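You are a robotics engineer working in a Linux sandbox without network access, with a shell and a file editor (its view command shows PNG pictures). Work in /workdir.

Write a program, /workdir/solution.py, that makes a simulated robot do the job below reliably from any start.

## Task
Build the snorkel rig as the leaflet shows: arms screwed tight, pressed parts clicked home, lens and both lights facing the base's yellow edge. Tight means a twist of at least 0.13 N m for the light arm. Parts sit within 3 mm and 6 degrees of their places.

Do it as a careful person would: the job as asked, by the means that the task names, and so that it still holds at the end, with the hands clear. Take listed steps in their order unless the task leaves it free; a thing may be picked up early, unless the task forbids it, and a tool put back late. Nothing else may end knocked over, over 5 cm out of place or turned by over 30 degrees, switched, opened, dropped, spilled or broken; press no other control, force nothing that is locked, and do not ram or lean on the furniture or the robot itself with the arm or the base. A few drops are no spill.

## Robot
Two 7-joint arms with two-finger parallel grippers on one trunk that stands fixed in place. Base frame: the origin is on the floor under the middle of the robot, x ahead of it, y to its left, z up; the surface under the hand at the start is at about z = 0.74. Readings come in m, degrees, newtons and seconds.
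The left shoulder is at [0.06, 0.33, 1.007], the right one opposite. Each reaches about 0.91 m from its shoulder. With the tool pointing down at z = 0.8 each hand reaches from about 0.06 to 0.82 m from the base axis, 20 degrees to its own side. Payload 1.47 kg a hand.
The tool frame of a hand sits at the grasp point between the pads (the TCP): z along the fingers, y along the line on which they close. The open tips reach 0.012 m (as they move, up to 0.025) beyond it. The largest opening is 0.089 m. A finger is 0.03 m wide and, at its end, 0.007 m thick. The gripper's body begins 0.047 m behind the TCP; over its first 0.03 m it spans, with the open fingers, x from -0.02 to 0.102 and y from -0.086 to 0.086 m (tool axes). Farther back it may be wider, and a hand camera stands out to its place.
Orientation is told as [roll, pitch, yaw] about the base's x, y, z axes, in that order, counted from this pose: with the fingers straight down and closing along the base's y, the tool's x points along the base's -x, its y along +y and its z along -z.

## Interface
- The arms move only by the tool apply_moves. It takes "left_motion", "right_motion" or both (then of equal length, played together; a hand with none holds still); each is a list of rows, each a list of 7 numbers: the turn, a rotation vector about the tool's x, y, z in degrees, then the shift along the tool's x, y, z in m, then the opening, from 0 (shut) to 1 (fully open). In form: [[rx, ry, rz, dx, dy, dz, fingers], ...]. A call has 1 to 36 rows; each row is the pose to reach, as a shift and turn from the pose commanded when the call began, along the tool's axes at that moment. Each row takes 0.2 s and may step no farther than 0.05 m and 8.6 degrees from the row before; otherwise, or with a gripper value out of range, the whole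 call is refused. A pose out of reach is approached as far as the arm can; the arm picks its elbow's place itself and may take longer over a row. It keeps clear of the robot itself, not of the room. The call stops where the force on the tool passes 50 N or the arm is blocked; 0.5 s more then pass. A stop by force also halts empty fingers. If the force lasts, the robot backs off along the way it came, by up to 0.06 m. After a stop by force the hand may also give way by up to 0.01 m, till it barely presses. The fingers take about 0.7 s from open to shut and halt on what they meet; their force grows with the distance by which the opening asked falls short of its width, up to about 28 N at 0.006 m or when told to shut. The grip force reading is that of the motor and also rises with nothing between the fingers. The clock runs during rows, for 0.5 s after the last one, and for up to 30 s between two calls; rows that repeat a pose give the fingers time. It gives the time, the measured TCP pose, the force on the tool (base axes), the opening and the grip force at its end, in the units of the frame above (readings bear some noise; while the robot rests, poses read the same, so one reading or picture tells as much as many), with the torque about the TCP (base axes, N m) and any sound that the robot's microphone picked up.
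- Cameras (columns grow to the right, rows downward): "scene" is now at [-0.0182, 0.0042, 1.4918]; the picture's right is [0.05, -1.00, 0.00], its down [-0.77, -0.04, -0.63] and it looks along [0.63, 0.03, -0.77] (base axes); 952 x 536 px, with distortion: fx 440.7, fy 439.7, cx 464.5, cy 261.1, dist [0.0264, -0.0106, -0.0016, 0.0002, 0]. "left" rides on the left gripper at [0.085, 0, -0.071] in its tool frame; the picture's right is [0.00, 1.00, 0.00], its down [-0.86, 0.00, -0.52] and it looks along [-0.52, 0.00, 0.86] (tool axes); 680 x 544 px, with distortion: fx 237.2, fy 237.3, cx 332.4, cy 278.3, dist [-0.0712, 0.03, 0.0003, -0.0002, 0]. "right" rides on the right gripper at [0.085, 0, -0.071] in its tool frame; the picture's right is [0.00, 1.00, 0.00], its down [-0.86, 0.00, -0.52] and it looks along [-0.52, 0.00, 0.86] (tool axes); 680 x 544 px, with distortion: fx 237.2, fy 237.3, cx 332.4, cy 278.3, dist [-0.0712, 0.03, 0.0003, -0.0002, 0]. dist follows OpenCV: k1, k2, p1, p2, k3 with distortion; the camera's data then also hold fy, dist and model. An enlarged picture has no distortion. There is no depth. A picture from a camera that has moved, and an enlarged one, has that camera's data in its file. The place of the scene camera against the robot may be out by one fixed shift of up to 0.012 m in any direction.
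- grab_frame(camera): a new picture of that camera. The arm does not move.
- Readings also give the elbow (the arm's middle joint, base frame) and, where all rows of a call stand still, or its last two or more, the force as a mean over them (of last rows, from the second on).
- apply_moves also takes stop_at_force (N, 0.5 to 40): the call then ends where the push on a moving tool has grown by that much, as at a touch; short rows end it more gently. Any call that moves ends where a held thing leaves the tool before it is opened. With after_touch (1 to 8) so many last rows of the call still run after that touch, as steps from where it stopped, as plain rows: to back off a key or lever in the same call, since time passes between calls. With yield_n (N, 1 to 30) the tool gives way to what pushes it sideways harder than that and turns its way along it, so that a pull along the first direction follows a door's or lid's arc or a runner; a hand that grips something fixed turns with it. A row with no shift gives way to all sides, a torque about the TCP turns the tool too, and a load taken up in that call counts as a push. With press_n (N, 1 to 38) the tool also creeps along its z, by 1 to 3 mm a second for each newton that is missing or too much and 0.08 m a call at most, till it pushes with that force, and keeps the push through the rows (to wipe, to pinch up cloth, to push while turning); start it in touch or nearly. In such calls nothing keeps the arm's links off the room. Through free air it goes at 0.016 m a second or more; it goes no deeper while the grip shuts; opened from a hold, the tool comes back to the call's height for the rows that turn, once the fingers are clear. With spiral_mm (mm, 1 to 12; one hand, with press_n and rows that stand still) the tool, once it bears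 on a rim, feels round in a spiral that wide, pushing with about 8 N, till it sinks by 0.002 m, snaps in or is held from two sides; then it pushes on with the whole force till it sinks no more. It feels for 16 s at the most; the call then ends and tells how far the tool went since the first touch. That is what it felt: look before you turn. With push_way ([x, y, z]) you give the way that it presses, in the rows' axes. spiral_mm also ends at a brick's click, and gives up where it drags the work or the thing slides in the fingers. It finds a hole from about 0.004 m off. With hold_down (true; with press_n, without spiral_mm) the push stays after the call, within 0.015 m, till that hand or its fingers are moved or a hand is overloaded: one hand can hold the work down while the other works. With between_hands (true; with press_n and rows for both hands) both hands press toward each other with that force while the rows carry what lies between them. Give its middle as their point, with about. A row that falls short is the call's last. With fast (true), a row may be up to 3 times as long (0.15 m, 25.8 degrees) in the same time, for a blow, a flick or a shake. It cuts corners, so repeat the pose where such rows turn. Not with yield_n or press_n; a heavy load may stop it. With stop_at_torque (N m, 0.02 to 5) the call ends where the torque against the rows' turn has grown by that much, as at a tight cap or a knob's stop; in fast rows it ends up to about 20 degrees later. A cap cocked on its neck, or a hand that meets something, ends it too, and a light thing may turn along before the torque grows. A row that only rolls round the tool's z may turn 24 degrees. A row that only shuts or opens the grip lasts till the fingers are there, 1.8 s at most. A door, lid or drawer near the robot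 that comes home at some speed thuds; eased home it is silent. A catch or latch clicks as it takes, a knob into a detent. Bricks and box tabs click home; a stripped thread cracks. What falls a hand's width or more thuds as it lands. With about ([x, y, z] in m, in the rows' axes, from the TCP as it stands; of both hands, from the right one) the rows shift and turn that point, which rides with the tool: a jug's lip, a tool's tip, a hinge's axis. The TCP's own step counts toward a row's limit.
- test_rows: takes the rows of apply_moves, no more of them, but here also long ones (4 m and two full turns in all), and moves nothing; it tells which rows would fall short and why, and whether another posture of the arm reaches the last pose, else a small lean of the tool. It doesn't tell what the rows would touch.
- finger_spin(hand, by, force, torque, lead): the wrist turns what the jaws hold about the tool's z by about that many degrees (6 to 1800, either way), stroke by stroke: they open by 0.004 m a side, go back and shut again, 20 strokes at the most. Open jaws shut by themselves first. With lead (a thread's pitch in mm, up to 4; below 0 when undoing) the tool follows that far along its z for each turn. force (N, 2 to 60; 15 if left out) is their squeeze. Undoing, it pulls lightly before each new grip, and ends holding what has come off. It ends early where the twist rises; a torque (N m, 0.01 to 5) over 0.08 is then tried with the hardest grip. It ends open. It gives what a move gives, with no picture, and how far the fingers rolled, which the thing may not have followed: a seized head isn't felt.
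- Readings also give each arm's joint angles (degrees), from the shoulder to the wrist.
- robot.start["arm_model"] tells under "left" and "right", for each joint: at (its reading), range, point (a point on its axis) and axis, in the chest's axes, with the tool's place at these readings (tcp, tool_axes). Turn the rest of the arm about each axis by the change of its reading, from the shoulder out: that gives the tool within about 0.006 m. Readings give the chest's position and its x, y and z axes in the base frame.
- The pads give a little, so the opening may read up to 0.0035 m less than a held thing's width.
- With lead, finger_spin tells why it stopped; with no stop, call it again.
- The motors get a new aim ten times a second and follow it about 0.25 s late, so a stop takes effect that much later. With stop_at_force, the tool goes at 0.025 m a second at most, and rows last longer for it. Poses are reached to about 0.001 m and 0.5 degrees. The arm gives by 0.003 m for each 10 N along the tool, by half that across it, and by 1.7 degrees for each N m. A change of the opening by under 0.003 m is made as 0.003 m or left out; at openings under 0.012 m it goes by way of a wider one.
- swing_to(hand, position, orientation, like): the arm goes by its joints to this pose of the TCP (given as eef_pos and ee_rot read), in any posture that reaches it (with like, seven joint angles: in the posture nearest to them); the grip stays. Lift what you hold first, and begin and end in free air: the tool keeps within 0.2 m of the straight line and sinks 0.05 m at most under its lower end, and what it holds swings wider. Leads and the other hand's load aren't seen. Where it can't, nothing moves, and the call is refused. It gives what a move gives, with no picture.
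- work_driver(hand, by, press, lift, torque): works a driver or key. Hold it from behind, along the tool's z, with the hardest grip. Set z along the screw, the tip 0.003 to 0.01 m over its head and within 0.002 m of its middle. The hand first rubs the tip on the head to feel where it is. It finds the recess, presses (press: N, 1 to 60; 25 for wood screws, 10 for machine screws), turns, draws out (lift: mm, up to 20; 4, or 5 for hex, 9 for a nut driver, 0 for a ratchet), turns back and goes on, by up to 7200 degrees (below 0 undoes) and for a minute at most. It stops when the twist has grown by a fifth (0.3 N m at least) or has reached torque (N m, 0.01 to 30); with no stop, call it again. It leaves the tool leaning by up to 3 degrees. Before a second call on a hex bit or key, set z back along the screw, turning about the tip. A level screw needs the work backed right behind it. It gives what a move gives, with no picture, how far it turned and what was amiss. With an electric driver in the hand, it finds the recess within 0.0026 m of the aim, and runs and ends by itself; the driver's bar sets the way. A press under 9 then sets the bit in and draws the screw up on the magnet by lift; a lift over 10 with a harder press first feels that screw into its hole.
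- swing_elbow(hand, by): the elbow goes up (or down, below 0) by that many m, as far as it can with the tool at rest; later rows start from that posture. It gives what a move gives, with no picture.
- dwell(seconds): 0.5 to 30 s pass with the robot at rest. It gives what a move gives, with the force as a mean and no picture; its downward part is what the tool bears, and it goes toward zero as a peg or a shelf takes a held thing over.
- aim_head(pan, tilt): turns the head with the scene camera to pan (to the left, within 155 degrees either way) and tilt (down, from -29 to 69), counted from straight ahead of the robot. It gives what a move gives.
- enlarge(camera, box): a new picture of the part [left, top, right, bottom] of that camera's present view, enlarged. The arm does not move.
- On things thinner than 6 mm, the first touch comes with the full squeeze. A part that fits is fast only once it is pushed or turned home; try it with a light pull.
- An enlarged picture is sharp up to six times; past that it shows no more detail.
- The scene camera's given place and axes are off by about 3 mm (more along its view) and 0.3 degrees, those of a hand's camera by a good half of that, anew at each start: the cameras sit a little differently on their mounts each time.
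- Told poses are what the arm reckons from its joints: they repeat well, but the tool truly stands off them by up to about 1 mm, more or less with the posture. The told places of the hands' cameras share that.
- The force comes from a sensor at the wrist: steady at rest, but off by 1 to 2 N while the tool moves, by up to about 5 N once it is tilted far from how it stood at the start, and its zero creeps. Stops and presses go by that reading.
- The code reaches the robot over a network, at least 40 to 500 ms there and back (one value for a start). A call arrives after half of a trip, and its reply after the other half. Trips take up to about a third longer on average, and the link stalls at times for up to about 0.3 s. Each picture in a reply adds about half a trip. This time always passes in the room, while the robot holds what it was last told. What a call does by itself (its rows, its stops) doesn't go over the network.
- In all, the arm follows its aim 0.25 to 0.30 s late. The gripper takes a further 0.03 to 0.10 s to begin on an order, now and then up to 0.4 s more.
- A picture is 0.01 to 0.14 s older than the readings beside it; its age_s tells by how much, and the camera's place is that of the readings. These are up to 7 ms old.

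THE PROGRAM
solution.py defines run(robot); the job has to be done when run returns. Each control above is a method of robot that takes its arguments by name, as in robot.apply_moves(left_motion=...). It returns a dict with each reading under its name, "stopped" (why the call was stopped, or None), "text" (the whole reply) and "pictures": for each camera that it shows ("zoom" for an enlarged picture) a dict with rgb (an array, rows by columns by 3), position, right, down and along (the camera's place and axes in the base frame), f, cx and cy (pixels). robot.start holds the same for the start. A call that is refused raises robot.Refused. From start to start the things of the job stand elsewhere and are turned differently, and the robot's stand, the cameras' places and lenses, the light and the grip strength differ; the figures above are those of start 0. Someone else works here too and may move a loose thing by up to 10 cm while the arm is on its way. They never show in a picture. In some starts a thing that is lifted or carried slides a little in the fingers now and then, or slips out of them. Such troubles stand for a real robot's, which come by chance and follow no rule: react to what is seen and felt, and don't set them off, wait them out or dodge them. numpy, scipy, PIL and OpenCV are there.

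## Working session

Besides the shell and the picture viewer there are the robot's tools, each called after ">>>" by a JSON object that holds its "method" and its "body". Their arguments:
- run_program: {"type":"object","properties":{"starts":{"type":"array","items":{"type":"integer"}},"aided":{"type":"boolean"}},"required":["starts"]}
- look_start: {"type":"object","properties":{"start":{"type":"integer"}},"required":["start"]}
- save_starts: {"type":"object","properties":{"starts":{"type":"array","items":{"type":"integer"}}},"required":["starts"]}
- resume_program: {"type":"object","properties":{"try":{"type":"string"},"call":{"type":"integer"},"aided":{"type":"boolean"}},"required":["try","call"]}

Start 0 reads:
clock: 0.0
left_eef_pos: [0.3922, 0.2455, 1.092]
left_ee_rot: [0.0, 0.0, 0.0]
left_wrist_force: [0.0, 0.0, 0.0]
left_wrist_torque: [0.0, 0.0, 0.0]
left_opening: 0.0888
left_finger_force: 0.0
left_joint angles: [60.3, -33.0, -33.1, 120.6, -17.3, 88.1, -147.8]
left_elbow: [0.0239, 0.451, 1.2771]
right_eef_pos: [0.4427, -0.1343, 0.9943]
right_ee_rot: [0.0, 0.0, 0.0]
right_wrist_force: [0.0, 0.0, 0.0]
right_wrist_torque: [0.0, 0.0, 0.0]
right_opening: 0.0888
right_finger_force: 0.1
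right_joint angles: [52.7, -9.3, -24.1, 121.6, -4.2, 67.0, -149.5]
right_elbow: [0.0771, -0.3428, 1.304]
chest position: [-0.0002, 0.0001, 1.007]
chest axes: [[1.0, 0.0, 0.0], [0.0, 1.0, 0.0], [0.0, 0.0, 1.0]]
head pan, tilt: [2.8, 50.7]
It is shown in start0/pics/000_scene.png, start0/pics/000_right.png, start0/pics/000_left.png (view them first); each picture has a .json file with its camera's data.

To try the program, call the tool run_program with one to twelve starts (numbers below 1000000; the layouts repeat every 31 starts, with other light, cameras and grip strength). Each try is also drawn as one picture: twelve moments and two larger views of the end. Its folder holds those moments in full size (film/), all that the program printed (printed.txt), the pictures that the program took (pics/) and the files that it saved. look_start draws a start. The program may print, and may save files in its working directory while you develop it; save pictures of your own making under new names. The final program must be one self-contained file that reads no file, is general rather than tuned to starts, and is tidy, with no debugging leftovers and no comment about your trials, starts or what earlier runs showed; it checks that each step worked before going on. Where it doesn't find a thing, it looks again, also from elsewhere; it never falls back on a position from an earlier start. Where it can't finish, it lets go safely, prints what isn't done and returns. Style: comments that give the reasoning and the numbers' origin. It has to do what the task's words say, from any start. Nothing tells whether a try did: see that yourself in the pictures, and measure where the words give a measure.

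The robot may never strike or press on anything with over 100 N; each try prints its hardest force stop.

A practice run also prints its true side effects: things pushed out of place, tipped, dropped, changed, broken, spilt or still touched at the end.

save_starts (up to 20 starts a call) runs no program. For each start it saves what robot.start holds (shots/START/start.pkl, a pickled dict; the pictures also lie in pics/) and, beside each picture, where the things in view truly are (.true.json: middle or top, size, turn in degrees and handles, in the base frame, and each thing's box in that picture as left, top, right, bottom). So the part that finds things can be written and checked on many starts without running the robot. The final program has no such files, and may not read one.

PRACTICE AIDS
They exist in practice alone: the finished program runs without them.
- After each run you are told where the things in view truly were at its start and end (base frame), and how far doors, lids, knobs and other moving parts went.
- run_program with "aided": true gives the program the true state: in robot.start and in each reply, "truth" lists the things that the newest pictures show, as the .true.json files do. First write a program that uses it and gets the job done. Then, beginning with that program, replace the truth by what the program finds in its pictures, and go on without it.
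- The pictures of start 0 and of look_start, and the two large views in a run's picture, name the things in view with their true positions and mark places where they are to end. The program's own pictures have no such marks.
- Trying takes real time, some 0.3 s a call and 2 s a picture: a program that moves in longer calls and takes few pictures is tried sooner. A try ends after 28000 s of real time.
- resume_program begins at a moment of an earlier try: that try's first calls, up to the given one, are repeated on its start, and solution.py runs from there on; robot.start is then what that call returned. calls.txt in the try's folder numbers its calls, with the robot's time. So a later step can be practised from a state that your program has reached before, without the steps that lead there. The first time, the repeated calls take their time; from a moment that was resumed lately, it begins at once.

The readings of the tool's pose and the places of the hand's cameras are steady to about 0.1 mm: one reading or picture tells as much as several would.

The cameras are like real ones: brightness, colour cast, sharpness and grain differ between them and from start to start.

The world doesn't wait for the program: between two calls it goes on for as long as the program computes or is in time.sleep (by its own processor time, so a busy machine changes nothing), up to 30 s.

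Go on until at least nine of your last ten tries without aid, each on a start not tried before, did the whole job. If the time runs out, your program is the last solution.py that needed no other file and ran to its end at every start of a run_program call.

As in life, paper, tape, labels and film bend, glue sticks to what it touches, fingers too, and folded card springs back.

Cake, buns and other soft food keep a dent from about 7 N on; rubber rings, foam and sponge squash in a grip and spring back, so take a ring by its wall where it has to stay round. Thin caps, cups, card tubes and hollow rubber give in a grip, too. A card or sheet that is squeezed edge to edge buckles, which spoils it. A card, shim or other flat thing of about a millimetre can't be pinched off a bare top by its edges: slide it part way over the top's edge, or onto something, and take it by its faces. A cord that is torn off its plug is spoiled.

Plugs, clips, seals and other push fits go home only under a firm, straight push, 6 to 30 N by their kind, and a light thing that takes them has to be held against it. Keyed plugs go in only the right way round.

```bash
cd /workdir; ls -laR . | head -50; cat start0/pics/*.json; nproc; free -g; python3 -c "import numpy, scipy, cv2, PIL; print(numpy.__version__, scipy.__version__, cv2.__version__, PIL.__version__)"; python3 --version
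```

```text
.:
total 16
drwxr-xr-x  4 agent agent 4096 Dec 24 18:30 .
drwxr-xr-x 22 root  root  4096 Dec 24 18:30 ..
drwxr-xr-x  2 agent agent 4096 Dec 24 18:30 pics
drwxr-xr-x  3 agent agent 4096 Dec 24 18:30 start0

./pics:
total 8
drwxr-xr-x 2 agent agent 4096 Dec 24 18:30 .
drwxr-xr-x 4 agent agent 4096 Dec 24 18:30 ..

./start0:
total 12
drwxr-xr-x 3 agent agent 4096 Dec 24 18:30 .
drwxr-xr-x 4 agent agent 4096 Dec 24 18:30 ..
drwxr-xr-x 2 agent agent 4096 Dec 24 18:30 pics

./start0/pics:
total 1488
drwxr-xr-x 2 agent agent   4096 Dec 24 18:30 .
drwxr-xr-x 3 agent agent   4096 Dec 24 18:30 ..
-rw-r--r-- 1 agent agent    271 Jan  1  1970 000_left.json
-rw-r--r-- 1 agent agent 445750 Jan  1  1970 000_left.png
-rw-r--r-- 1 agent agent    273 Jan  1  1970 000_right.json
-rw-r--r-- 1 agent agent 460133 Jan  1  1970 000_right.png
-rw-r--r-- 1 agent agent    277 Jan  1  1970 000_scene.json
-rw-r--r-- 1 agent agent 593491 Jan  1  1970 000_scene.png
{"position": [0.3081, 0.246, 1.1629], "right": [0.0002, 1.0, 0.0011], "down": [0.8558, -0.0008, 0.5173], "along": [0.5173, 0.0009, -0.8558], "f": 237.2, "cx": 332.4, "cy": 278.3, "fy": 237.3, "dist": [-0.0712, 0.03, 0.0003, -0.0002, 0], "model": "radial", "age_s": 0.035}{"position": [0.3586, -0.1351, 1.066], "right": [-0.0014, 1.0, -0.0002], "down": [0.8555, 0.0014, 0.5177], "along": [0.5177, 0.0006, -0.8556], "f": 237.2, "cx": 332.4, "cy": 278.3, "fy": 237.3, "dist": [-0.0712, 0.03, 0.0003, -0.0002, 0], "model": "radial", "age_s": 0.023}{"position": [-0.0182, 0.0042, 1.4918], "right": [0.0491, -0.9988, 0.0], "down": [-0.7733, -0.038, -0.6329], "along": [0.6322, 0.0311, -0.7742], "f": 440.7, "cx": 464.5, "cy": 261.1, "fy": 439.7, "dist": [0.0264, -0.0106, -0.0016, 0.0002, 0], "model": "radial", "age_s": 0.025}2
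               total        used        free      shared  buff/cache   available
Mem:               3           0           3           0           0           3
Swap:              0           0           0
2.3.5 1.16.1 4.12.0 12.3.0
Python 3.13.15
```

View /workdir/start0/pics/000_scene.png

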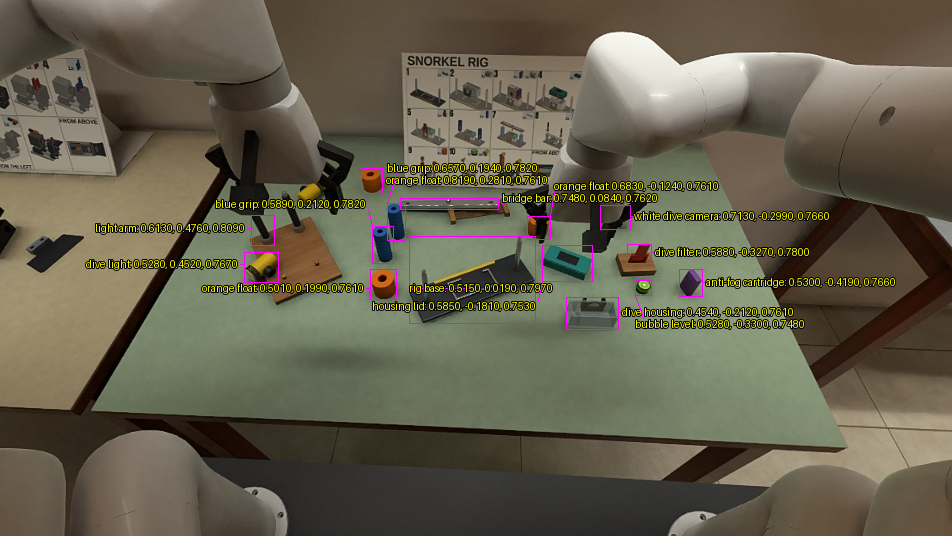

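View /workdir/start0/pics/000_right.png

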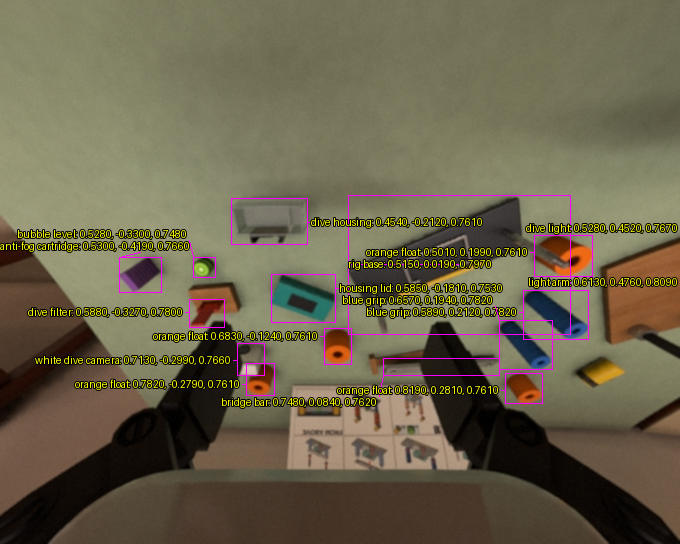

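View /workdir/start0/pics/000_left.png

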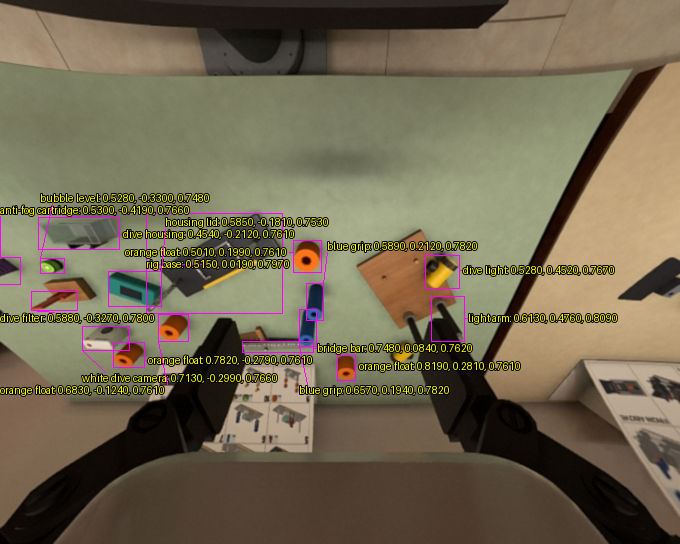

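>>> {"method": "save_starts", "body": {"starts": [0,1,2,3,4,5,6,7,8,9,10,11,12,13,14,15,16,17,18,19]}}

```text
shots/0: start.pkl, pics/000_scene.true.json, pics/000_right.true.json, pics/000_left.true.json
shots/1: start.pkl, pics/000_scene.true.json, pics/000_right.true.json, pics/000_left.true.json
shots/2: start.pkl, pics/000_scene.true.json, pics/000_right.true.json, pics/000_left.true.json
shots/3: start.pkl, pics/000_scene.true.json, pics/000_right.true.json, pics/000_left.true.json
shots/4: start.pkl, pics/000_scene.true.json, pics/000_right.true.json, pics/000_left.true.json
shots/5: start.pkl, pics/000_scene.true.json, pics/000_right.true.json, pics/000_left.true.json
shots/6: start.pkl, pics/000_scene.true.json, pics/000_right.true.json, pics/000_left.true.json
shots/7: start.pkl, pics/000_scene.true.json, pics/000_right.true.json, pics/000_left.true.json
shots/8: start.pkl, pics/000_scene.true.json, pics/000_right.true.json, pics/000_left.true.json
shots/9: start.pkl, pics/000_scene.true.json, pics/000_right.true.json, pics/000_left.true.json
shots/10: start.pkl, pics/000_scene.true.json, pics/000_right.true.json, pics/000_left.true.json
shots/11: start.pkl, pics/000_scene.true.json, pics/000_right.true.json, pics/000_left.true.json
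shots/12: start.pkl, pics/000_scene.true.json, pics/000_right.true.json, pics/000_left.true.json
shots/13: start.pkl, pics/000_scene.true.json, pics/000_right.true.json, pics/000_left.true.json
shots/14: start.pkl, pics/000_scene.true.json, pics/000_right.true.json, pics/000_left.true.json
shots/15: start.pkl, pics/000_scene.true.json, pics/000_right.true.json, pics/000_left.true.json
shots/16: start.pkl, pics/000_scene.true.json, pics/000_right.true.json, pics/000_left.true.json
shots/17: start.pkl, pics/000_scene.true.json, pics/000_right.true.json, pics/000_left.true.json
shots/18: start.pkl, pics/000_scene.true.json, pics/000_right.true.json, pics/000_left.true.json
shots/19: start.pkl, pics/000_scene.true.json, pics/000_right.true.json, pics/000_left.true.json
```

>>> {"method": "look_start", "body": {"start": 1}}

```text
clock: 0.0
left_eef_pos: [0.4314, 0.167, 1.0436]
left_ee_rot: [0.0, 0.0, 0.1]
left_wrist_force: [0.0, 0.0, 0.0]
left_wrist_torque: [0.0, 0.0, 0.0]
left_opening: 0.089
left_finger_force: 0.0
left_joint angles: [39.7, -14.8, -14.1, 119.2, -3.7, 75.1, -153.0]
left_elbow: [0.0478, 0.356, 1.303]
right_eef_pos: [0.4167, -0.2018, 1.0658]
right_ee_rot: [0.0, -0.1, 0.0]
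right_wrist_force: [0.0, 0.0, 0.0]
right_wrist_torque: [0.0, 0.0, 0.0]
right_opening: 0.089
right_finger_force: 0.0
right_joint angles: [80.4, -31.7, -46.4, 119.3, -22.5, 84.2, -139.0]
right_elbow: [0.077, -0.4581, 1.2752]
chest position: [0.0, -0.0001, 1.0069]
chest axes: [[1.0, 0.0004, 0.0], [-0.0004, 1.0, 0.0], [0.0, 0.0, 1.0]]
head pan, tilt: [-5.8, 53.3]
pictures: runs/002_start1/pics/000_scene.png, runs/002_start1/pics/000_right.png, runs/002_start1/pics/000_left.png
```

```bash
cd /workdir; ls -R shots/0 runs; cat shots/0/pics/000_scene.true.json; python3 -c "
import pickle
d=pickle.load(open('shots/0/start.pkl','rb'))
for k,v in d.items():
    if k=='pictures':
        for c,p in v.items(): print(c,{a:(b if a!='rgb' else b.shape) for a,b in p.items()})
    else: print(k,repr(v))
"
```

```text
runs:
002_start1

runs/002_start1:
pics

runs/002_start1/pics:
000_left.json
000_left.png
000_right.json
000_right.png
000_scene.json
000_scene.png

shots/0:
pics
start.pkl

shots/0/pics:
000_left.json
000_left.png
000_left.true.json
000_right.json
000_right.png
000_right.true.json
000_scene.json
000_scene.png
000_scene.true.json
{"time_s": 0.0, "things": [{"name": "rig base", "centre": [0.515, 0.019, 0.797], "size": [0.25, 0.082, 0.114], "yaw": 117.0, "tilt": 0, "foot_top_z": [0.74, 0.854], "box": [409, 236, 535, 323]}, {"name": "white dive camera", "centre": [0.713, -0.299, 0.766], "size": [0.062, 0.03, 0.052], "yaw": -94.0, "tilt": 0, "foot_top_z": [0.74, 0.792], "box": [600, 205, 630, 229]}, {"name": "anti-fog cartridge", "centre": [0.53, -0.419, 0.766], "size": [0.012, 0.029, 0.052], "yaw": -72.0, "tilt": 0, "foot_top_z": [0.74, 0.792], "box": [679, 269, 702, 296]}, {"name": "dive filter", "centre": [0.588, -0.327, 0.78], "size": [0.036, 0.005, 0.068], "yaw": -84.0, "tilt":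 0, "foot_top_z": [0.746, 0.814], "box": [627, 244, 651, 263]}, {"name": "bridge bar", "centre": [0.748, 0.084, 0.762], "size": [0.232, 0.028, 0.017], "yaw": -91.0, "tilt": 18, "foot_top_z": [0.74, 0.783], "box": [400, 198, 498, 209]}, {"name": "blue grip", "centre": [0.589, 0.212, 0.782], "size": [0.03, 0.03, 0.085], "yaw": 148.0, "tilt": 0, "foot_top_z": [0.74, 0.825], "box": [372, 226, 393, 263]}, {"name": "orange float", "centre": [0.819, 0.281, 0.761], "size": [0.046, 0.046, 0.042], "yaw": -144.0, "tilt": 0, "foot_top_z": [0.74, 0.782], "box": [361, 168, 382, 193]}, {"name": "orange float", "centre": [0.501, 0.199, 0.761], "size": [0.046, 0.046, 0.042], "yaw": -146.0, "tilt": 0, "foot_top_z": [0.74, 0.782], "box": [370, 269, 396, 299]}, {"name": "blue grip", "centre": [0.657, 0.194, 0.782], "size": [0.03, 0.03, 0.085], "yaw": 114.0, "tilt": 0, "foot_top_z": [0.74, 0.825], "box": [387, 203, 405, 240]}, {"name": "orange float", "centre": [0.782, -0.279, 0.761], "size": [0.046, 0.046, 0.042], "yaw": -116.0, "tilt": 0, "foot_top_z": [0.74, 0.782]}, {"name": "orange float", "centre": [0.683, -0.124, 0.761], "size": [0.046, 0.046, 0.042], "yaw": -26.0, "tilt": 0, "foot_top_z": [0.74, 0.782], "box": [527, 216, 550, 239]}, {"name": "dive housing", "centre": [0.454, -0.212, 0.761], "size": [0.086, 0.051, 0.042], "yaw": 91.0, "tilt": 0, "foot_top_z": [0.74, 0.782], "box": [566, 297, 618, 329]}, {"name": "housing lid", "centre": [0.585, -0.181, 0.753], "size": [0.093, 0.045, 0.026], "yaw": 65.0, "tilt": 0, "foot_top_z": [0.74, 0.766], "box": [542, 245, 592, 281]}, {"name": "bubble level", "centre": [0.528, -0.33, 0.748], "size": [0.026, 0.026, 0.017], "yaw": -180.0, "tilt": 0, "foot_top_z": [0.74, 0.757], "box": [635, 280, 651, 295]}, {"name": "light arm", "centre": [0.613, 0.476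, 0.809], "size": [0.026, 0.026, 0.114], "yaw": -56.0, "tilt": 0, "foot_top_z": [0.752, 0.866], "box": [251, 215, 274, 245]}, {"name": "dive light", "centre": [0.528, 0.452, 0.767], "size": [0.032, 0.062, 0.045], "yaw": -121.0, "tilt": 80, "foot_top_z": [0.747, 0.786], "box": [244, 252, 278, 282]}]}stopped None
text 'clock: 0.0\nleft_eef_pos: [0.3922, 0.2455, 1.092]\nleft_ee_rot: [0.0, 0.0, 0.0]\nleft_wrist_force: [0.0, 0.0, 0.0]\nleft_wrist_torque: [0.0, 0.0, 0.0]\nleft_opening: 0.0888\nleft_finger_force: 0.0\nleft_joint angles: [60.3, -33.0, -33.1, 120.6, -17.3, 88.1, -147.8]\nleft_elbow: [0.0239, 0.451, 1.2771]\nright_eef_pos: [0.4427, -0.1343, 0.9943]\nright_ee_rot: [0.0, 0.0, 0.0]\nright_wrist_force: [0.0, 0.0, 0.0]\nright_wrist_torque: [0.0, 0.0, 0.0]\nright_opening: 0.0888\nright_finger_force: 0.1\nright_joint angles: [52.7, -9.3, -24.1, 121.6, -4.2, 67.0, -149.5]\nright_elbow: [0.0771, -0.3428, 1.304]\nchest position: [-0.0002, 0.0001, 1.007]\nchest axes: [[1.0, 0.0, 0.0], [0.0, 1.0, 0.0], [0.0, 0.0, 1.0]]\nhead pan, tilt: [2.8, 50.7]'
clock 0.0
left_eef_pos [0.3922, 0.2455, 1.092]
left_ee_rot [0.0, 0.0, 0.0]
left_wrist_force [0.0, 0.0, 0.0]
left_wrist_torque [0.0, 0.0, 0.0]
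left_opening 0.0888
left_finger_force 0.0
left_joint angles [60.3, -33.0, -33.1, 120.6, -17.3, 88.1, -147.8]
left_elbow [0.0239, 0.451, 1.2771]
right_eef_pos [0.4427, -0.1343, 0.9943]
right_ee_rot [0.0, 0.0, 0.0]
right_wrist_force [0.0, 0.0, 0.0]
right_wrist_torque [0.0, 0.0, 0.0]
right_opening 0.0888
right_finger_force 0.1
right_joint angles [52.7, -9.3, -24.1, 121.6, -4.2, 67.0, -149.5]
right_elbow [0.0771, -0.3428, 1.304]
chest position [-0.0002, 0.0001, 1.007]
chest axes [[1.0, 0.0, 0.0], [0.0, 1.0, 0.0], [0.0, 0.0, 1.0]]
head pan, tilt [2.8, 50.7]
scene {'position': array([-0.0182,  0.0042,  1.4918]), 'right': array([ 0.0491, -0.9988,  0.    ]), 'down': array([-0.7733, -0.038 , -0.6329]), 'along': array([ 0.6322,  0.0311, -0.7742]), 'f': 440.7, 'cx': 464.5, 'cy': 261.1, 'fy': 439.7, 'dist': array([ 0.0264, -0.0106, -0.0016,  0.0002,  0.    ]), 'model': 'radial', 'age_s': 0.025, 'rgb': (536, 952, 3)}
right {'position': array([ 0.3586, -0.1351,  1.066 ]), 'right': array([-1.4e-03,  1.0e+00, -2.0e-04]), 'down': array([0.8555, 0.0014, 0.5177]), 'along': array([ 5.177e-01,  6.000e-04, -8.556e-01]), 'f': 237.2, 'cx': 332.4, 'cy': 278.3, 'fy': 237.3, 'dist': array([-0.0712,  0.03  ,  0.0003, -0.0002,  0.    ]), 'model': 'radial', 'age_s': 0.023, 'rgb': (544, 680, 3)}
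left {'position': array([0.3081, 0.246 , 1.1629]), 'right': array([2.0e-04, 1.0e+00, 1.1e-03]), 'down': array([ 8.558e-01, -8.000e-04,  5.173e-01]), 'along': array([ 0.5173,  0.0009, -0.8558]), 'f': 237.2, 'cx': 332.4, 'cy': 278.3, 'fy': 237.3, 'dist': array([-0.0712,  0.03  ,  0.0003, -0.0002,  0.    ]), 'model': 'radial', 'age_s': 0.035, 'rgb': (544, 680, 3)}
arm_model {'left': {'at': [60.3, -32.97, -33.08, 120.59, -17.3, 88.08, -147.77], 'range': [[-175.0, 175.0], [-116.0, 118.0], [-175.0, 175.0], [-3.0, 181.0], [-175.0, 175.0], [-95.0, 178.0], [-175.0, 175.0]], 'point': [[0.06, 0.33, 0.0], [0.06, 0.33, 0.0], [-0.019, 0.4685, 0.2458], [0.0242, 0.4506, 0.2698], [0.3281, 0.2861, 0.3319], [0.3281, 0.2861, 0.3319], [0.3923, 0.2455, 0.2349]], 'axis': [[0.0, 0.0, -1.0], [0.8687, 0.4954, 0.0], [0.2696, -0.4727, -0.839], [0.501, 0.8129, -0.297], [-0.8451, 0.5335, 0.0344], [0.5338, 0.8456, 0.0002], [0.0007, -0.0006, 1.0]], 'slides': [False, False, False, False, False, False, False], 'tcp': [0.3922, 0.2456, 0.0851], 'tool_axes': [[-1.0, 0.0005, 0.0007], [0.0005, 1.0, 0.0006], [-0.0007, 0.0006, -1.0]]}, 'right': {'at': [52.72, -9.33, -24.12, 121.61, -4.15, 67.01, -149.53], 'range': [[-175.0, 175.0], [-116.0, 118.0], [-175.0, 175.0], [-3.0, 181.0], [-175.0, 175.0], [-95.0, 178.0], [-175.0, 175.0]], 'point': [[0.06, -0.33, 0.0], [0.06, -0.33, 0.0], [0.0312, -0.3678, 0.2891], [0.0769, -0.3432, 0.2969], [0.3774, -0.1727, 0.234], [0.3774, -0.1727, 0.234], [0.4428, -0.1341, 0.137]], 'axis': [[0.0, 0.0, 1.0], [-0.7956, 0.6058, 0.0], [-0.0982, -0.129, 0.9868], [-0.4819, 0.8737, 0.0662], [0.793, 0.4671, -0.3913], [-0.5077, 0.8616, -0.0004], [-0.0004, -0.0007, -1.0]], 'slides': [False, False, False, False, False, False, False], 'tcp': [0.4428, -0.1343, -0.0128], 'tool_axes': [[-1.0, -0.0007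, 0.0004], [-0.0007, 1.0, -0.0007], [-0.0004, -0.0007, -1.0]]}}
```

View /workdir/runs/002_start1/pics/000_scene.png

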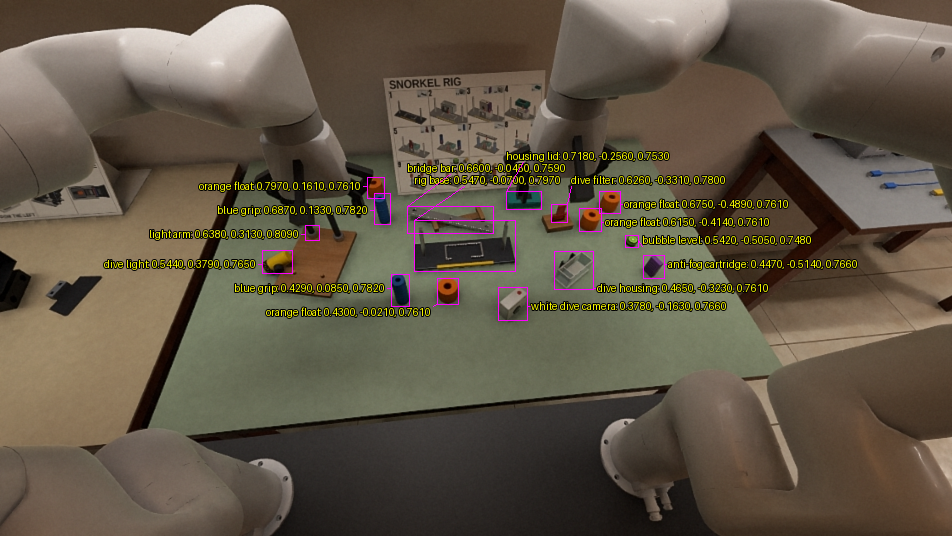

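```bash
mkdir -p /workdir/dev; cd /workdir; cat > dev/lib0.py <<'EOF'
import numpy as np, json, pickle
from scipy.spatial.transform import Rotation as Rot
from PIL import Image
D=np.diag([-1.,1,-1])
def R_of(rpy): return Rot.from_euler('xyz',rpy,degrees=True).as_matrix()@D
def rpy_of(R): return Rot.from_matrix(R@D).as_euler('xyz',degrees=True)
class Rb:
    def __init__(s,robot):
        s.r=robot; s.last=robot.start
        s.cmd={h:(np.array(robot.start[h+'_eef_pos'],float),R_of(robot.start[h+'_ee_rot'])) for h in('left','right')}
        s.g={h:1.0 for h in('left','right')}
    def rows(s,h,p,R,g=None,n=None,step=0.045):
        p0,R0=s.cmd[h]
        rv=Rot.from_matrix(R0.T@R).as_rotvec(degrees=True); d=R0.T@(np.array(p)-p0)
        n=n or max(1,int(np.ceil(max(np.linalg.norm(d)/step,np.linalg.norm(rv)/8))))
        g=s.g[h] if g is None else g
        return [[*map(float,rv*(i/n)),*map(float,d*(i/n)),g] for i in range(1,n+1)]
    def move(s,h,p,R,g=None,step=0.045,**k):
        rows=s.rows(h,p,R,g,step=step)
        o=s.r.apply_moves(**{h+'_motion':rows},**k); s.last=o
        if g is not None: s.g[h]=g
        s.cmd[h]=(np.array(p,float),R) if not o['stopped'] else (np.array(o[h+'_eef_pos']),R_of(o[h+'_ee_rot']))
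        return o
EOF
cat dev/lib0.py > solution.py; cat >> solution.py <<'EOF'
def run(robot):
    b=Rb(robot)
    o=b.move('left',[0.3,0.55,1.1],R_of([0,0,0]))
    print(o['text']); print({k:v for k,v in o.items() if k not in('pictures','text')}); print(o['pictures'].keys())
    o=b.move('right',[0.3,-0.55,1.1],R_of([0,0,0]))
    o=robot.grab_frame(camera='scene'); print(o['text'])
    o=robot.enlarge(camera='scene',box=[380,60,560,200]); print(o['text'], {k:(v if k!='rgb' else v.shape) for k,v in o['pictures']['zoom'].items()})
    for bx in ([380,65,470,135],[460,65,550,135],[380,125,470,195],[460,125,550,195],[240,170,400,310],[390,190,530,300],[490,170,680,330]):
        o=robot.enlarge(camera='scene',box=bx)
    print(o.get('truth'))
EOF
```

```text
(no output)
```

>>> {"method": "run_program", "body": {"starts": [1], "aided": true}}

```text
start 1: the program ran to its end; ended at 11 s after 11 calls; force stops 0; side effects: none; picture: runs/003_start1/film.png
truly, at the start (base frame, m): rig base middle [0.547, -0.07, 0.797], turned -90.0 degrees; white dive camera middle [0.378, -0.163, 0.766], turned -53.0 degrees; anti-fog cartridge middle [0.447, -0.514, 0.766], turned -69.0 degrees; dive filter middle [0.626, -0.331, 0.78], turned -84.0 degrees; bridge bar middle [0.66, -0.045, 0.759], turned -108.0 degrees; blue grip middle [0.687, 0.133, 0.782], turned 78.0 degrees; orange float middle [0.797, 0.161, 0.761], turned -73.0 degrees; orange float middle [0.43, -0.021, 0.761], turned 152.0 degrees; blue grip middle [0.429, 0.085, 0.782], turned 15.0 degrees; orange float middle [0.675, -0.489, 0.761], turned 4.0 degrees; orange float middle [0.615, -0.414, 0.761], turned 152.0 degrees; dive housing middle [0.465, -0.323, 0.761], turned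 125.0 degrees; housing lid middle [0.718, -0.256, 0.753], turned 87.0 degrees; bubble level middle [0.542, -0.505, 0.748], turned -178.0 degrees; light arm middle [0.638, 0.313, 0.809], turned -104.0 degrees; dive light middle [0.544, 0.379, 0.765], turned 109.0 degrees
truly, at the end (base frame, m): rig base middle [0.547, -0.07, 0.797], turned -90.0 degrees; white dive camera middle [0.378, -0.163, 0.766], turned -53.0 degrees; anti-fog cartridge middle [0.447, -0.514, 0.766], turned -69.0 degrees; dive filter middle [0.626, -0.331, 0.78], turned -84.0 degrees; bridge bar middle [0.66, -0.045, 0.759], turned -108.0 degrees; blue grip middle [0.687, 0.133, 0.782], turned 78.0 degrees; orange float middle [0.797, 0.161, 0.761], turned -73.0 degrees; orange float middle [0.43, -0.021, 0.761], turned 152.0 degrees; blue grip middle [0.429, 0.085, 0.782], turned 15.0 degrees; orange float middle [0.675, -0.489, 0.761], turned 4.0 degrees; orange float middle [0.615, -0.414, 0.761], turned 152.0 degrees; dive housing middle [0.465, -0.323, 0.761], turned 125.0 degrees; housing lid middle [0.718, -0.256, 0.753], turned 87.0 degrees; bubble level middle [0.542, -0.505, 0.748], turned -178.0 degrees; light arm middle [0.638, 0.313, 0.809], turned -104.0 degrees; dive light middle [0.544, 0.379, 0.765], turned 109.0 degrees
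rray([-0.1004, -0.9949,  0.    ]), 'down': array([-0.7978,  0.0805, -0.5976]), 'along': array([ 0.5946, -0.06  , -0.8018]), 'f': 1417.2, 'cx': 454.8, 'cy': 772.6, 'age_s': 0.038, 'rgb': (537, 952, 3)}
[{'name': 'rig base', 'centre': [0.547, -0.07, 0.797], 'size': [0.25, 0.082, 0.114], 'yaw': -90.0, 'tilt': 0, 'foot_top_z': [0.74, 0.854]}, {'name': 'white dive camera', 'centre': [0.378, -0.163, 0.766], 'size': [0.062, 0.03, 0.052], 'yaw': -53.0, 'tilt': 0, 'foot_top_z': [0.74, 0.792]}, {'name': 'anti-fog cartridge', 'centre': [0.447, -0.514, 0.766], 'size': [0.012, 0.029, 0.052], 'yaw': -69.0, 'tilt': 0, 'foot_top_z': [0.74, 0.792]}, {'name': 'dive filter', 'centre': [0.626, -0.331, 0.78], 'size': [0.036, 0.005, 0.068], 'yaw': -84.0, 'tilt': 0, 'foot_top_z': [0.746, 0.814]}, {'name': 'bridge bar', 'centre': [0.66, -0.045, 0.759], 'size': [0.232, 0.028, 0.017], 'yaw': -108.0, 'tilt': 6, 'foot_top_z': [0.74, 0.778]}, {'name': 'blue grip', 'centre': [0.687, 0.133, 0.782], 'size': [0.03, 0.03, 0.085], 'yaw': 78.0, 'tilt': 0, 'foot_top_z': [0.74, 0.825]}, {'name': 'orange float', 'centre': [0.797, 0.161, 0.761], 'size': [0.046, 0.046, 0.042], 'yaw': -73.0, 'tilt': 0, 'foot_top_z': [0.74, 0.782]}, {'name': 'orange float', 'centre': [0.43, -0.021, 0.761], 'size': [0.046, 0.046, 0.042], 'yaw': 152.0, 'tilt': 0, 'foot_top_z': [0.74, 0.782]}, {'name': 'blue grip', 'centre': [0.429, 0.085, 0.782], 'size': [0.03, 0.03, 0.085], 'yaw': 15.0, 'tilt': 0, 'foot_top_z': [0.74, 0.825]}, {'name': 'orange float', 'centre': [0.675, -0.489, 0.761], 'size': [0.046, 0.046, 0.042], 'yaw': 4.0, 'tilt': 0, 'foot_top_z': [0.74, 0.782]}, {'name': 'orange float', 'centre': [0.615, -0.414, 0.761], 'size': [0.046, 0.046, 0.042], 'yaw': 152.0, 'tilt': 0, 'foot_top_z': [0.74, 0.782]}, {'name': 'dive housing',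 'centre': [0.465, -0.323, 0.761], 'size': [0.086, 0.051, 0.042], 'yaw': 125.0, 'tilt': 0, 'foot_top_z': [0.74, 0.782]}, {'name': 'housing lid', 'centre': [0.718, -0.256, 0.753], 'size': [0.093, 0.045, 0.026], 'yaw': 87.0, 'tilt': 0, 'foot_top_z': [0.74, 0.766]}, {'name': 'bubble level', 'centre': [0.542, -0.505, 0.748], 'size': [0.026, 0.026, 0.017], 'yaw': -178.0, 'tilt': 0, 'foot_top_z': [0.74, 0.757]}, {'name': 'light arm', 'centre': [0.638, 0.313, 0.809], 'size': [0.026, 0.026, 0.114], 'yaw': -104.0, 'tilt': 0, 'foot_top_z': [0.752, 0.866]}, {'name': 'dive light', 'centre': [0.544, 0.379, 0.765], 'size': [0.032, 0.062, 0.045], 'yaw': 109.0, 'tilt': 89, 'foot_top_z': [0.739, 0.79]}]
```

```bash
cd /workdir; ls -R runs/003_start1; head -c 3000 runs/003_start1/printed.txt; cat runs/003_start1/calls.txt
```

```text
runs/003_start1:
calls.txt
film
film.png
pics
printed.txt
solution.py

runs/003_start1/film:
00_0s.png
01_0s.png
02_7s.png
03_7s.png
04_7s.png
05_7s.png
06_7s.png
07_7s.png
08_7s.png
09_7s.png
10_11s.png
11_11s.png

runs/003_start1/pics:
000_left.json
000_left.png
000_right.json
000_right.png
000_scene.json
000_scene.png
004_scene.json
004_scene.png
005_zoom.json
005_zoom.png
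006_zoom.json
006_zoom.png
007_zoom.json
007_zoom.png
008_zoom.json
008_zoom.png
009_zoom.json
009_zoom.png
010_zoom.json
010_zoom.png
011_zoom.json
011_zoom.png
012_zoom.json
012_zoom.png
clock: 3.5
left_eef_pos: [0.3012, 0.5497, 1.1003]
left_ee_rot: [0.0, 0.0, 0.1]
left_wrist_force: [0.1, -0.1, -0.1]
left_wrist_torque: [0.02, 0.01, 0.0]
left_opening: 0.089
left_finger_force: 0.0
left_joint angles: [56.2, -70.7, -43.3, 116.4, -47.0, 117.9, -167.7]
left_elbow: [-0.057, 0.569, 1.1398]
right_eef_pos: [0.4168, -0.2019, 1.0658]
right_ee_rot: [0.0, -0.1, 0.0]
right_wrist_force: [0.0, 0.0, -0.1]
right_wrist_torque: [0.01, 0.0, 0.0]
right_opening: 0.089
right_finger_force: 0.0
right_joint angles: [80.4, -31.7, -46.4, 119.3, -22.5, 84.2, -139.0]
right_elbow: [0.077, -0.4581, 1.2752]
left joints allow a turn about the tool's z of: [30.0, -360.0]
chest position: [0.0, -0.0001, 1.0069]
chest axes: [[1.0, 0.0, 0.0], [0.0, 1.0, 0.0], [0.0, 0.0, 1.0]]
head pan, tilt: [-5.8, 53.3]
{'stopped': None, 'clock': 3.5, 'left_eef_pos': [0.3012, 0.5497, 1.1003], 'left_ee_rot': [0.0, 0.0, 0.1], 'left_wrist_force': [0.1, -0.1, -0.1], 'left_wrist_torque': [0.02, 0.01, 0.0], 'left_opening': 0.089, 'left_finger_force': 0.0, 'left_joint angles': [56.2, -70.7, -43.3, 116.4, -47.0, 117.9, -167.7], 'left_elbow': [-0.057, 0.569, 1.1398], 'right_eef_pos': [0.4168, -0.2019, 1.0658], 'right_ee_rot': [0.0, -0.1, 0.0], 'right_wrist_force': [0.0, 0.0, -0.1], 'right_wrist_torque': [0.01, 0.0, 0.0], 'right_opening': 0.089, 'right_finger_force': 0.0, 'right_joint angles': [80.4, -31.7, -46.4, 119.3, -22.5, 84.2, -139.0], 'right_elbow': [0.077, -0.4581, 1.2752], "left joints allow a turn about the tool's z of": [30.0, -360.0], 'chest position': [0.0, -0.0001, 1.0069], 'chest axes': [[1.0, 0.0, 0.0], [0.0, 1.0, 0.0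], [0.0, 0.0, 1.0]], 'head pan, tilt': [-5.8, 53.3], 'truth': [{'name': 'rig base', 'centre': [0.547, -0.07, 0.797], 'size': [0.25, 0.082, 0.114], 'yaw': -90.0, 'tilt': 0, 'foot_top_z': [0.74, 0.854]}, {'name': 'white dive camera', 'centre': [0.378, -0.163, 0.766], 'size': [0.062, 0.03, 0.052], 'yaw': -53.0, 'tilt': 0, 'foot_top_z': [0.74, 0.792]}, {'name': 'anti-fog cartridge', 'centre': [0.447, -0.514, 0.766], 'size': [0.012, 0.029, 0.052], 'yaw': -69.0, 'tilt': 0, 'foot_top_z': [0.74, 0.792]}, {'name': 'dive filter', 'centre': [0.626, -0.331, 0.78], 'size': [0.036, 0.005, 0.068], 'yaw': -84.0, 'tilt': 0, 'foot_top_z': [0.746, 0.814]}, {'name': 'bridge bar', 'centre': [0.66, -0.045, 0.759], 'size': [0.232, 0.028, 0.017], 'yaw': -108.0, 'tilt': 6, 'foot_top_z': [0.74, 0.778]}, {'name': 'blue grip', 'centre': [0.687, 0.133, 0.782], 'size': [0.03, 0.03, 0.085], 'yaw': 78.0, 'tilt': 0, 'foot_top_z': [0.74, 0.825]}, {'name': 'orange float', 'centre': [0.797, 0.161, 0.761], 'size': [0.046, 0.046, 0.042], 'yaw': -73.0, 'tilt': 0, 'foot_top_z': [0.74, 0.782]}, {'name': 'orange float', 'centre': [0.43, -0.021, 0.761], 'size': [0.046, 0.046, 0.042], 'yaw': 152.0, 'tilt': 0, 'foot_top_z': [0.74, 0.782]}, {'name': 'blue grip', 'centre': [0.429, 0.085, 0.782], 'size': [0.03, 0.03, 0.085], 'yaw': 15.0, 'tilt': 0, 'foot_top_z': [0.74, 0.825]}, {'name': 'orange float', 'centre': 1 3.5 s apply_moves
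2 6.9 s apply_moves
3 7.2 s grab_frame
4 7.7 s enlarge
5 8.1 s enlarge
6 8.6 s enlarge
7 9.1 s enlarge
8 9.5 s enlarge
9 10.0 s enlarge
10 10.4 s enlarge
11 10.8 s enlarge
```

View /workdir/runs/003_start1/pics/005_zoom.png

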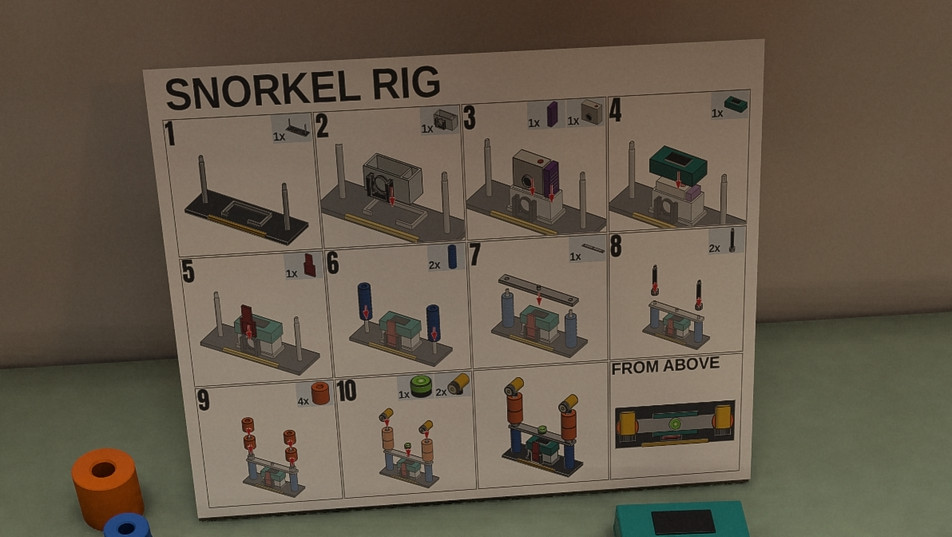

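View /workdir/runs/003_start1/pics/006_zoom.png

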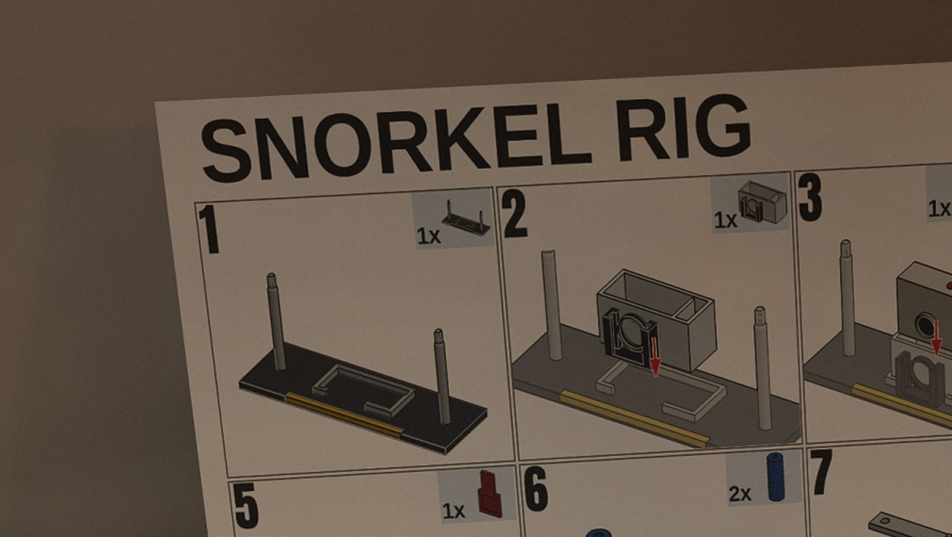

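View /workdir/runs/003_start1/pics/010_zoom.png

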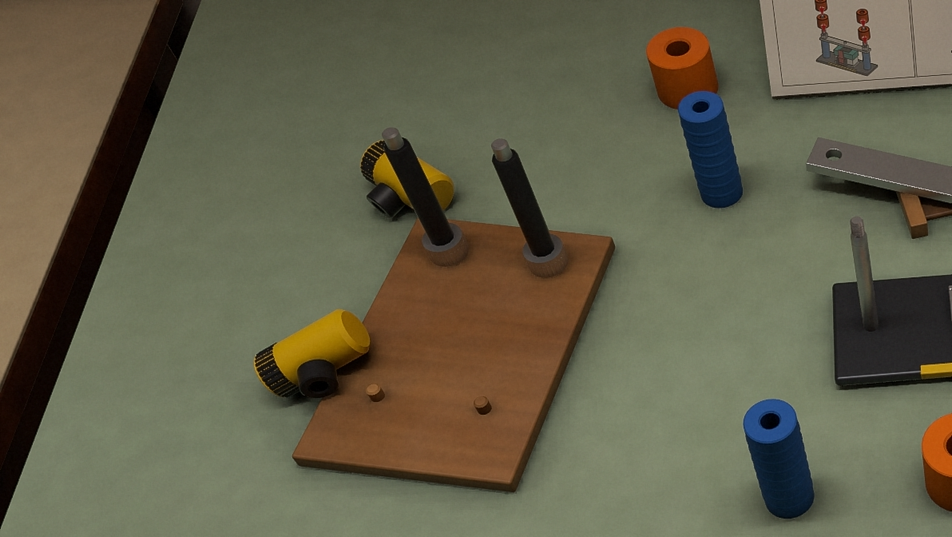

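View /workdir/runs/003_start1/pics/011_zoom.png

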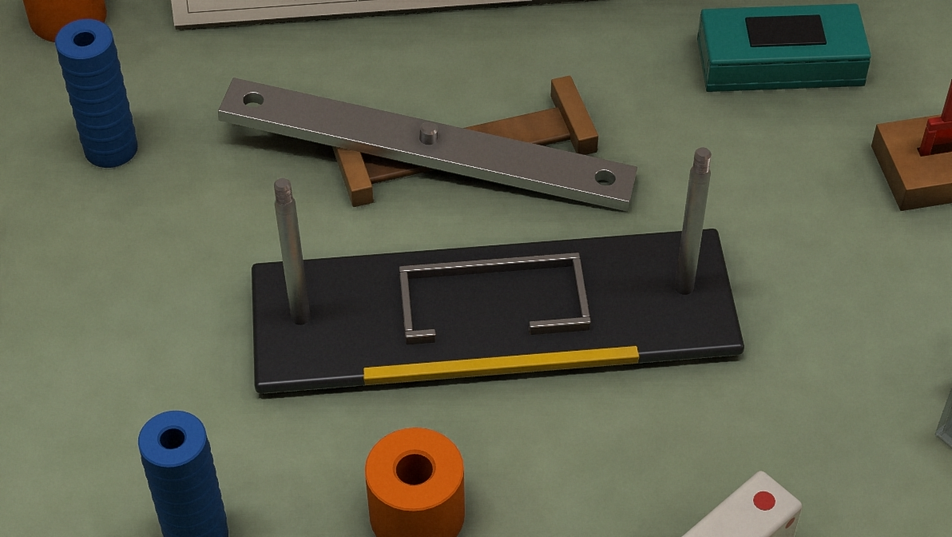

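View /workdir/runs/003_start1/pics/012_zoom.png

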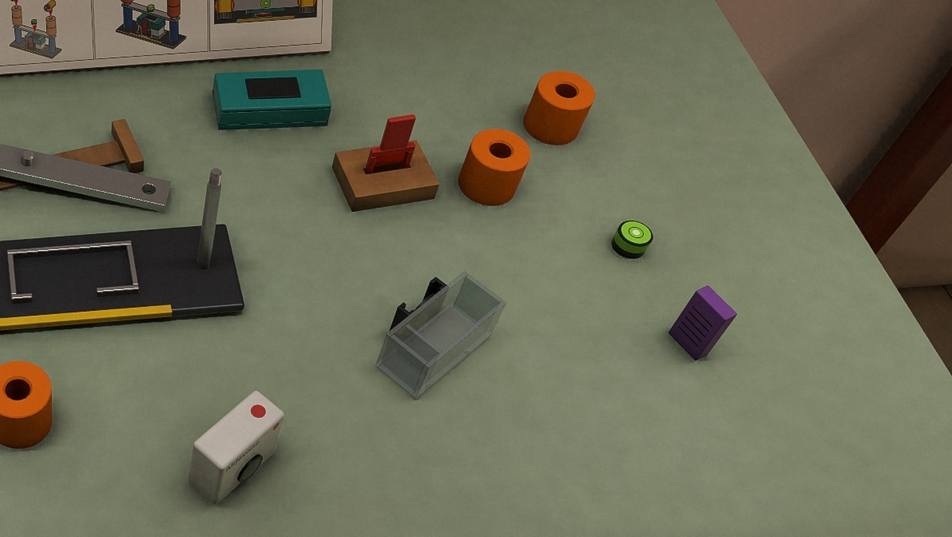

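>>> {"method": "save_starts", "body": {"starts": [31,32,33,34,35,36,37,38]}}

```text
shots/31: start.pkl, pics/000_scene.true.json, pics/000_right.true.json, pics/000_left.true.json
shots/32: start.pkl, pics/000_scene.true.json, pics/000_right.true.json, pics/000_left.true.json
shots/33: start.pkl, pics/000_scene.true.json, pics/000_right.true.json, pics/000_left.true.json
shots/34: start.pkl, pics/000_scene.true.json, pics/000_right.true.json, pics/000_left.true.json
shots/35: start.pkl, pics/000_scene.true.json, pics/000_right.true.json, pics/000_left.true.json
shots/36: start.pkl, pics/000_scene.true.json, pics/000_right.true.json, pics/000_left.true.json
shots/37: start.pkl, pics/000_scene.true.json, pics/000_right.true.json, pics/000_left.true.json
shots/38: start.pkl, pics/000_scene.true.json, pics/000_right.true.json, pics/000_left.true.json
```

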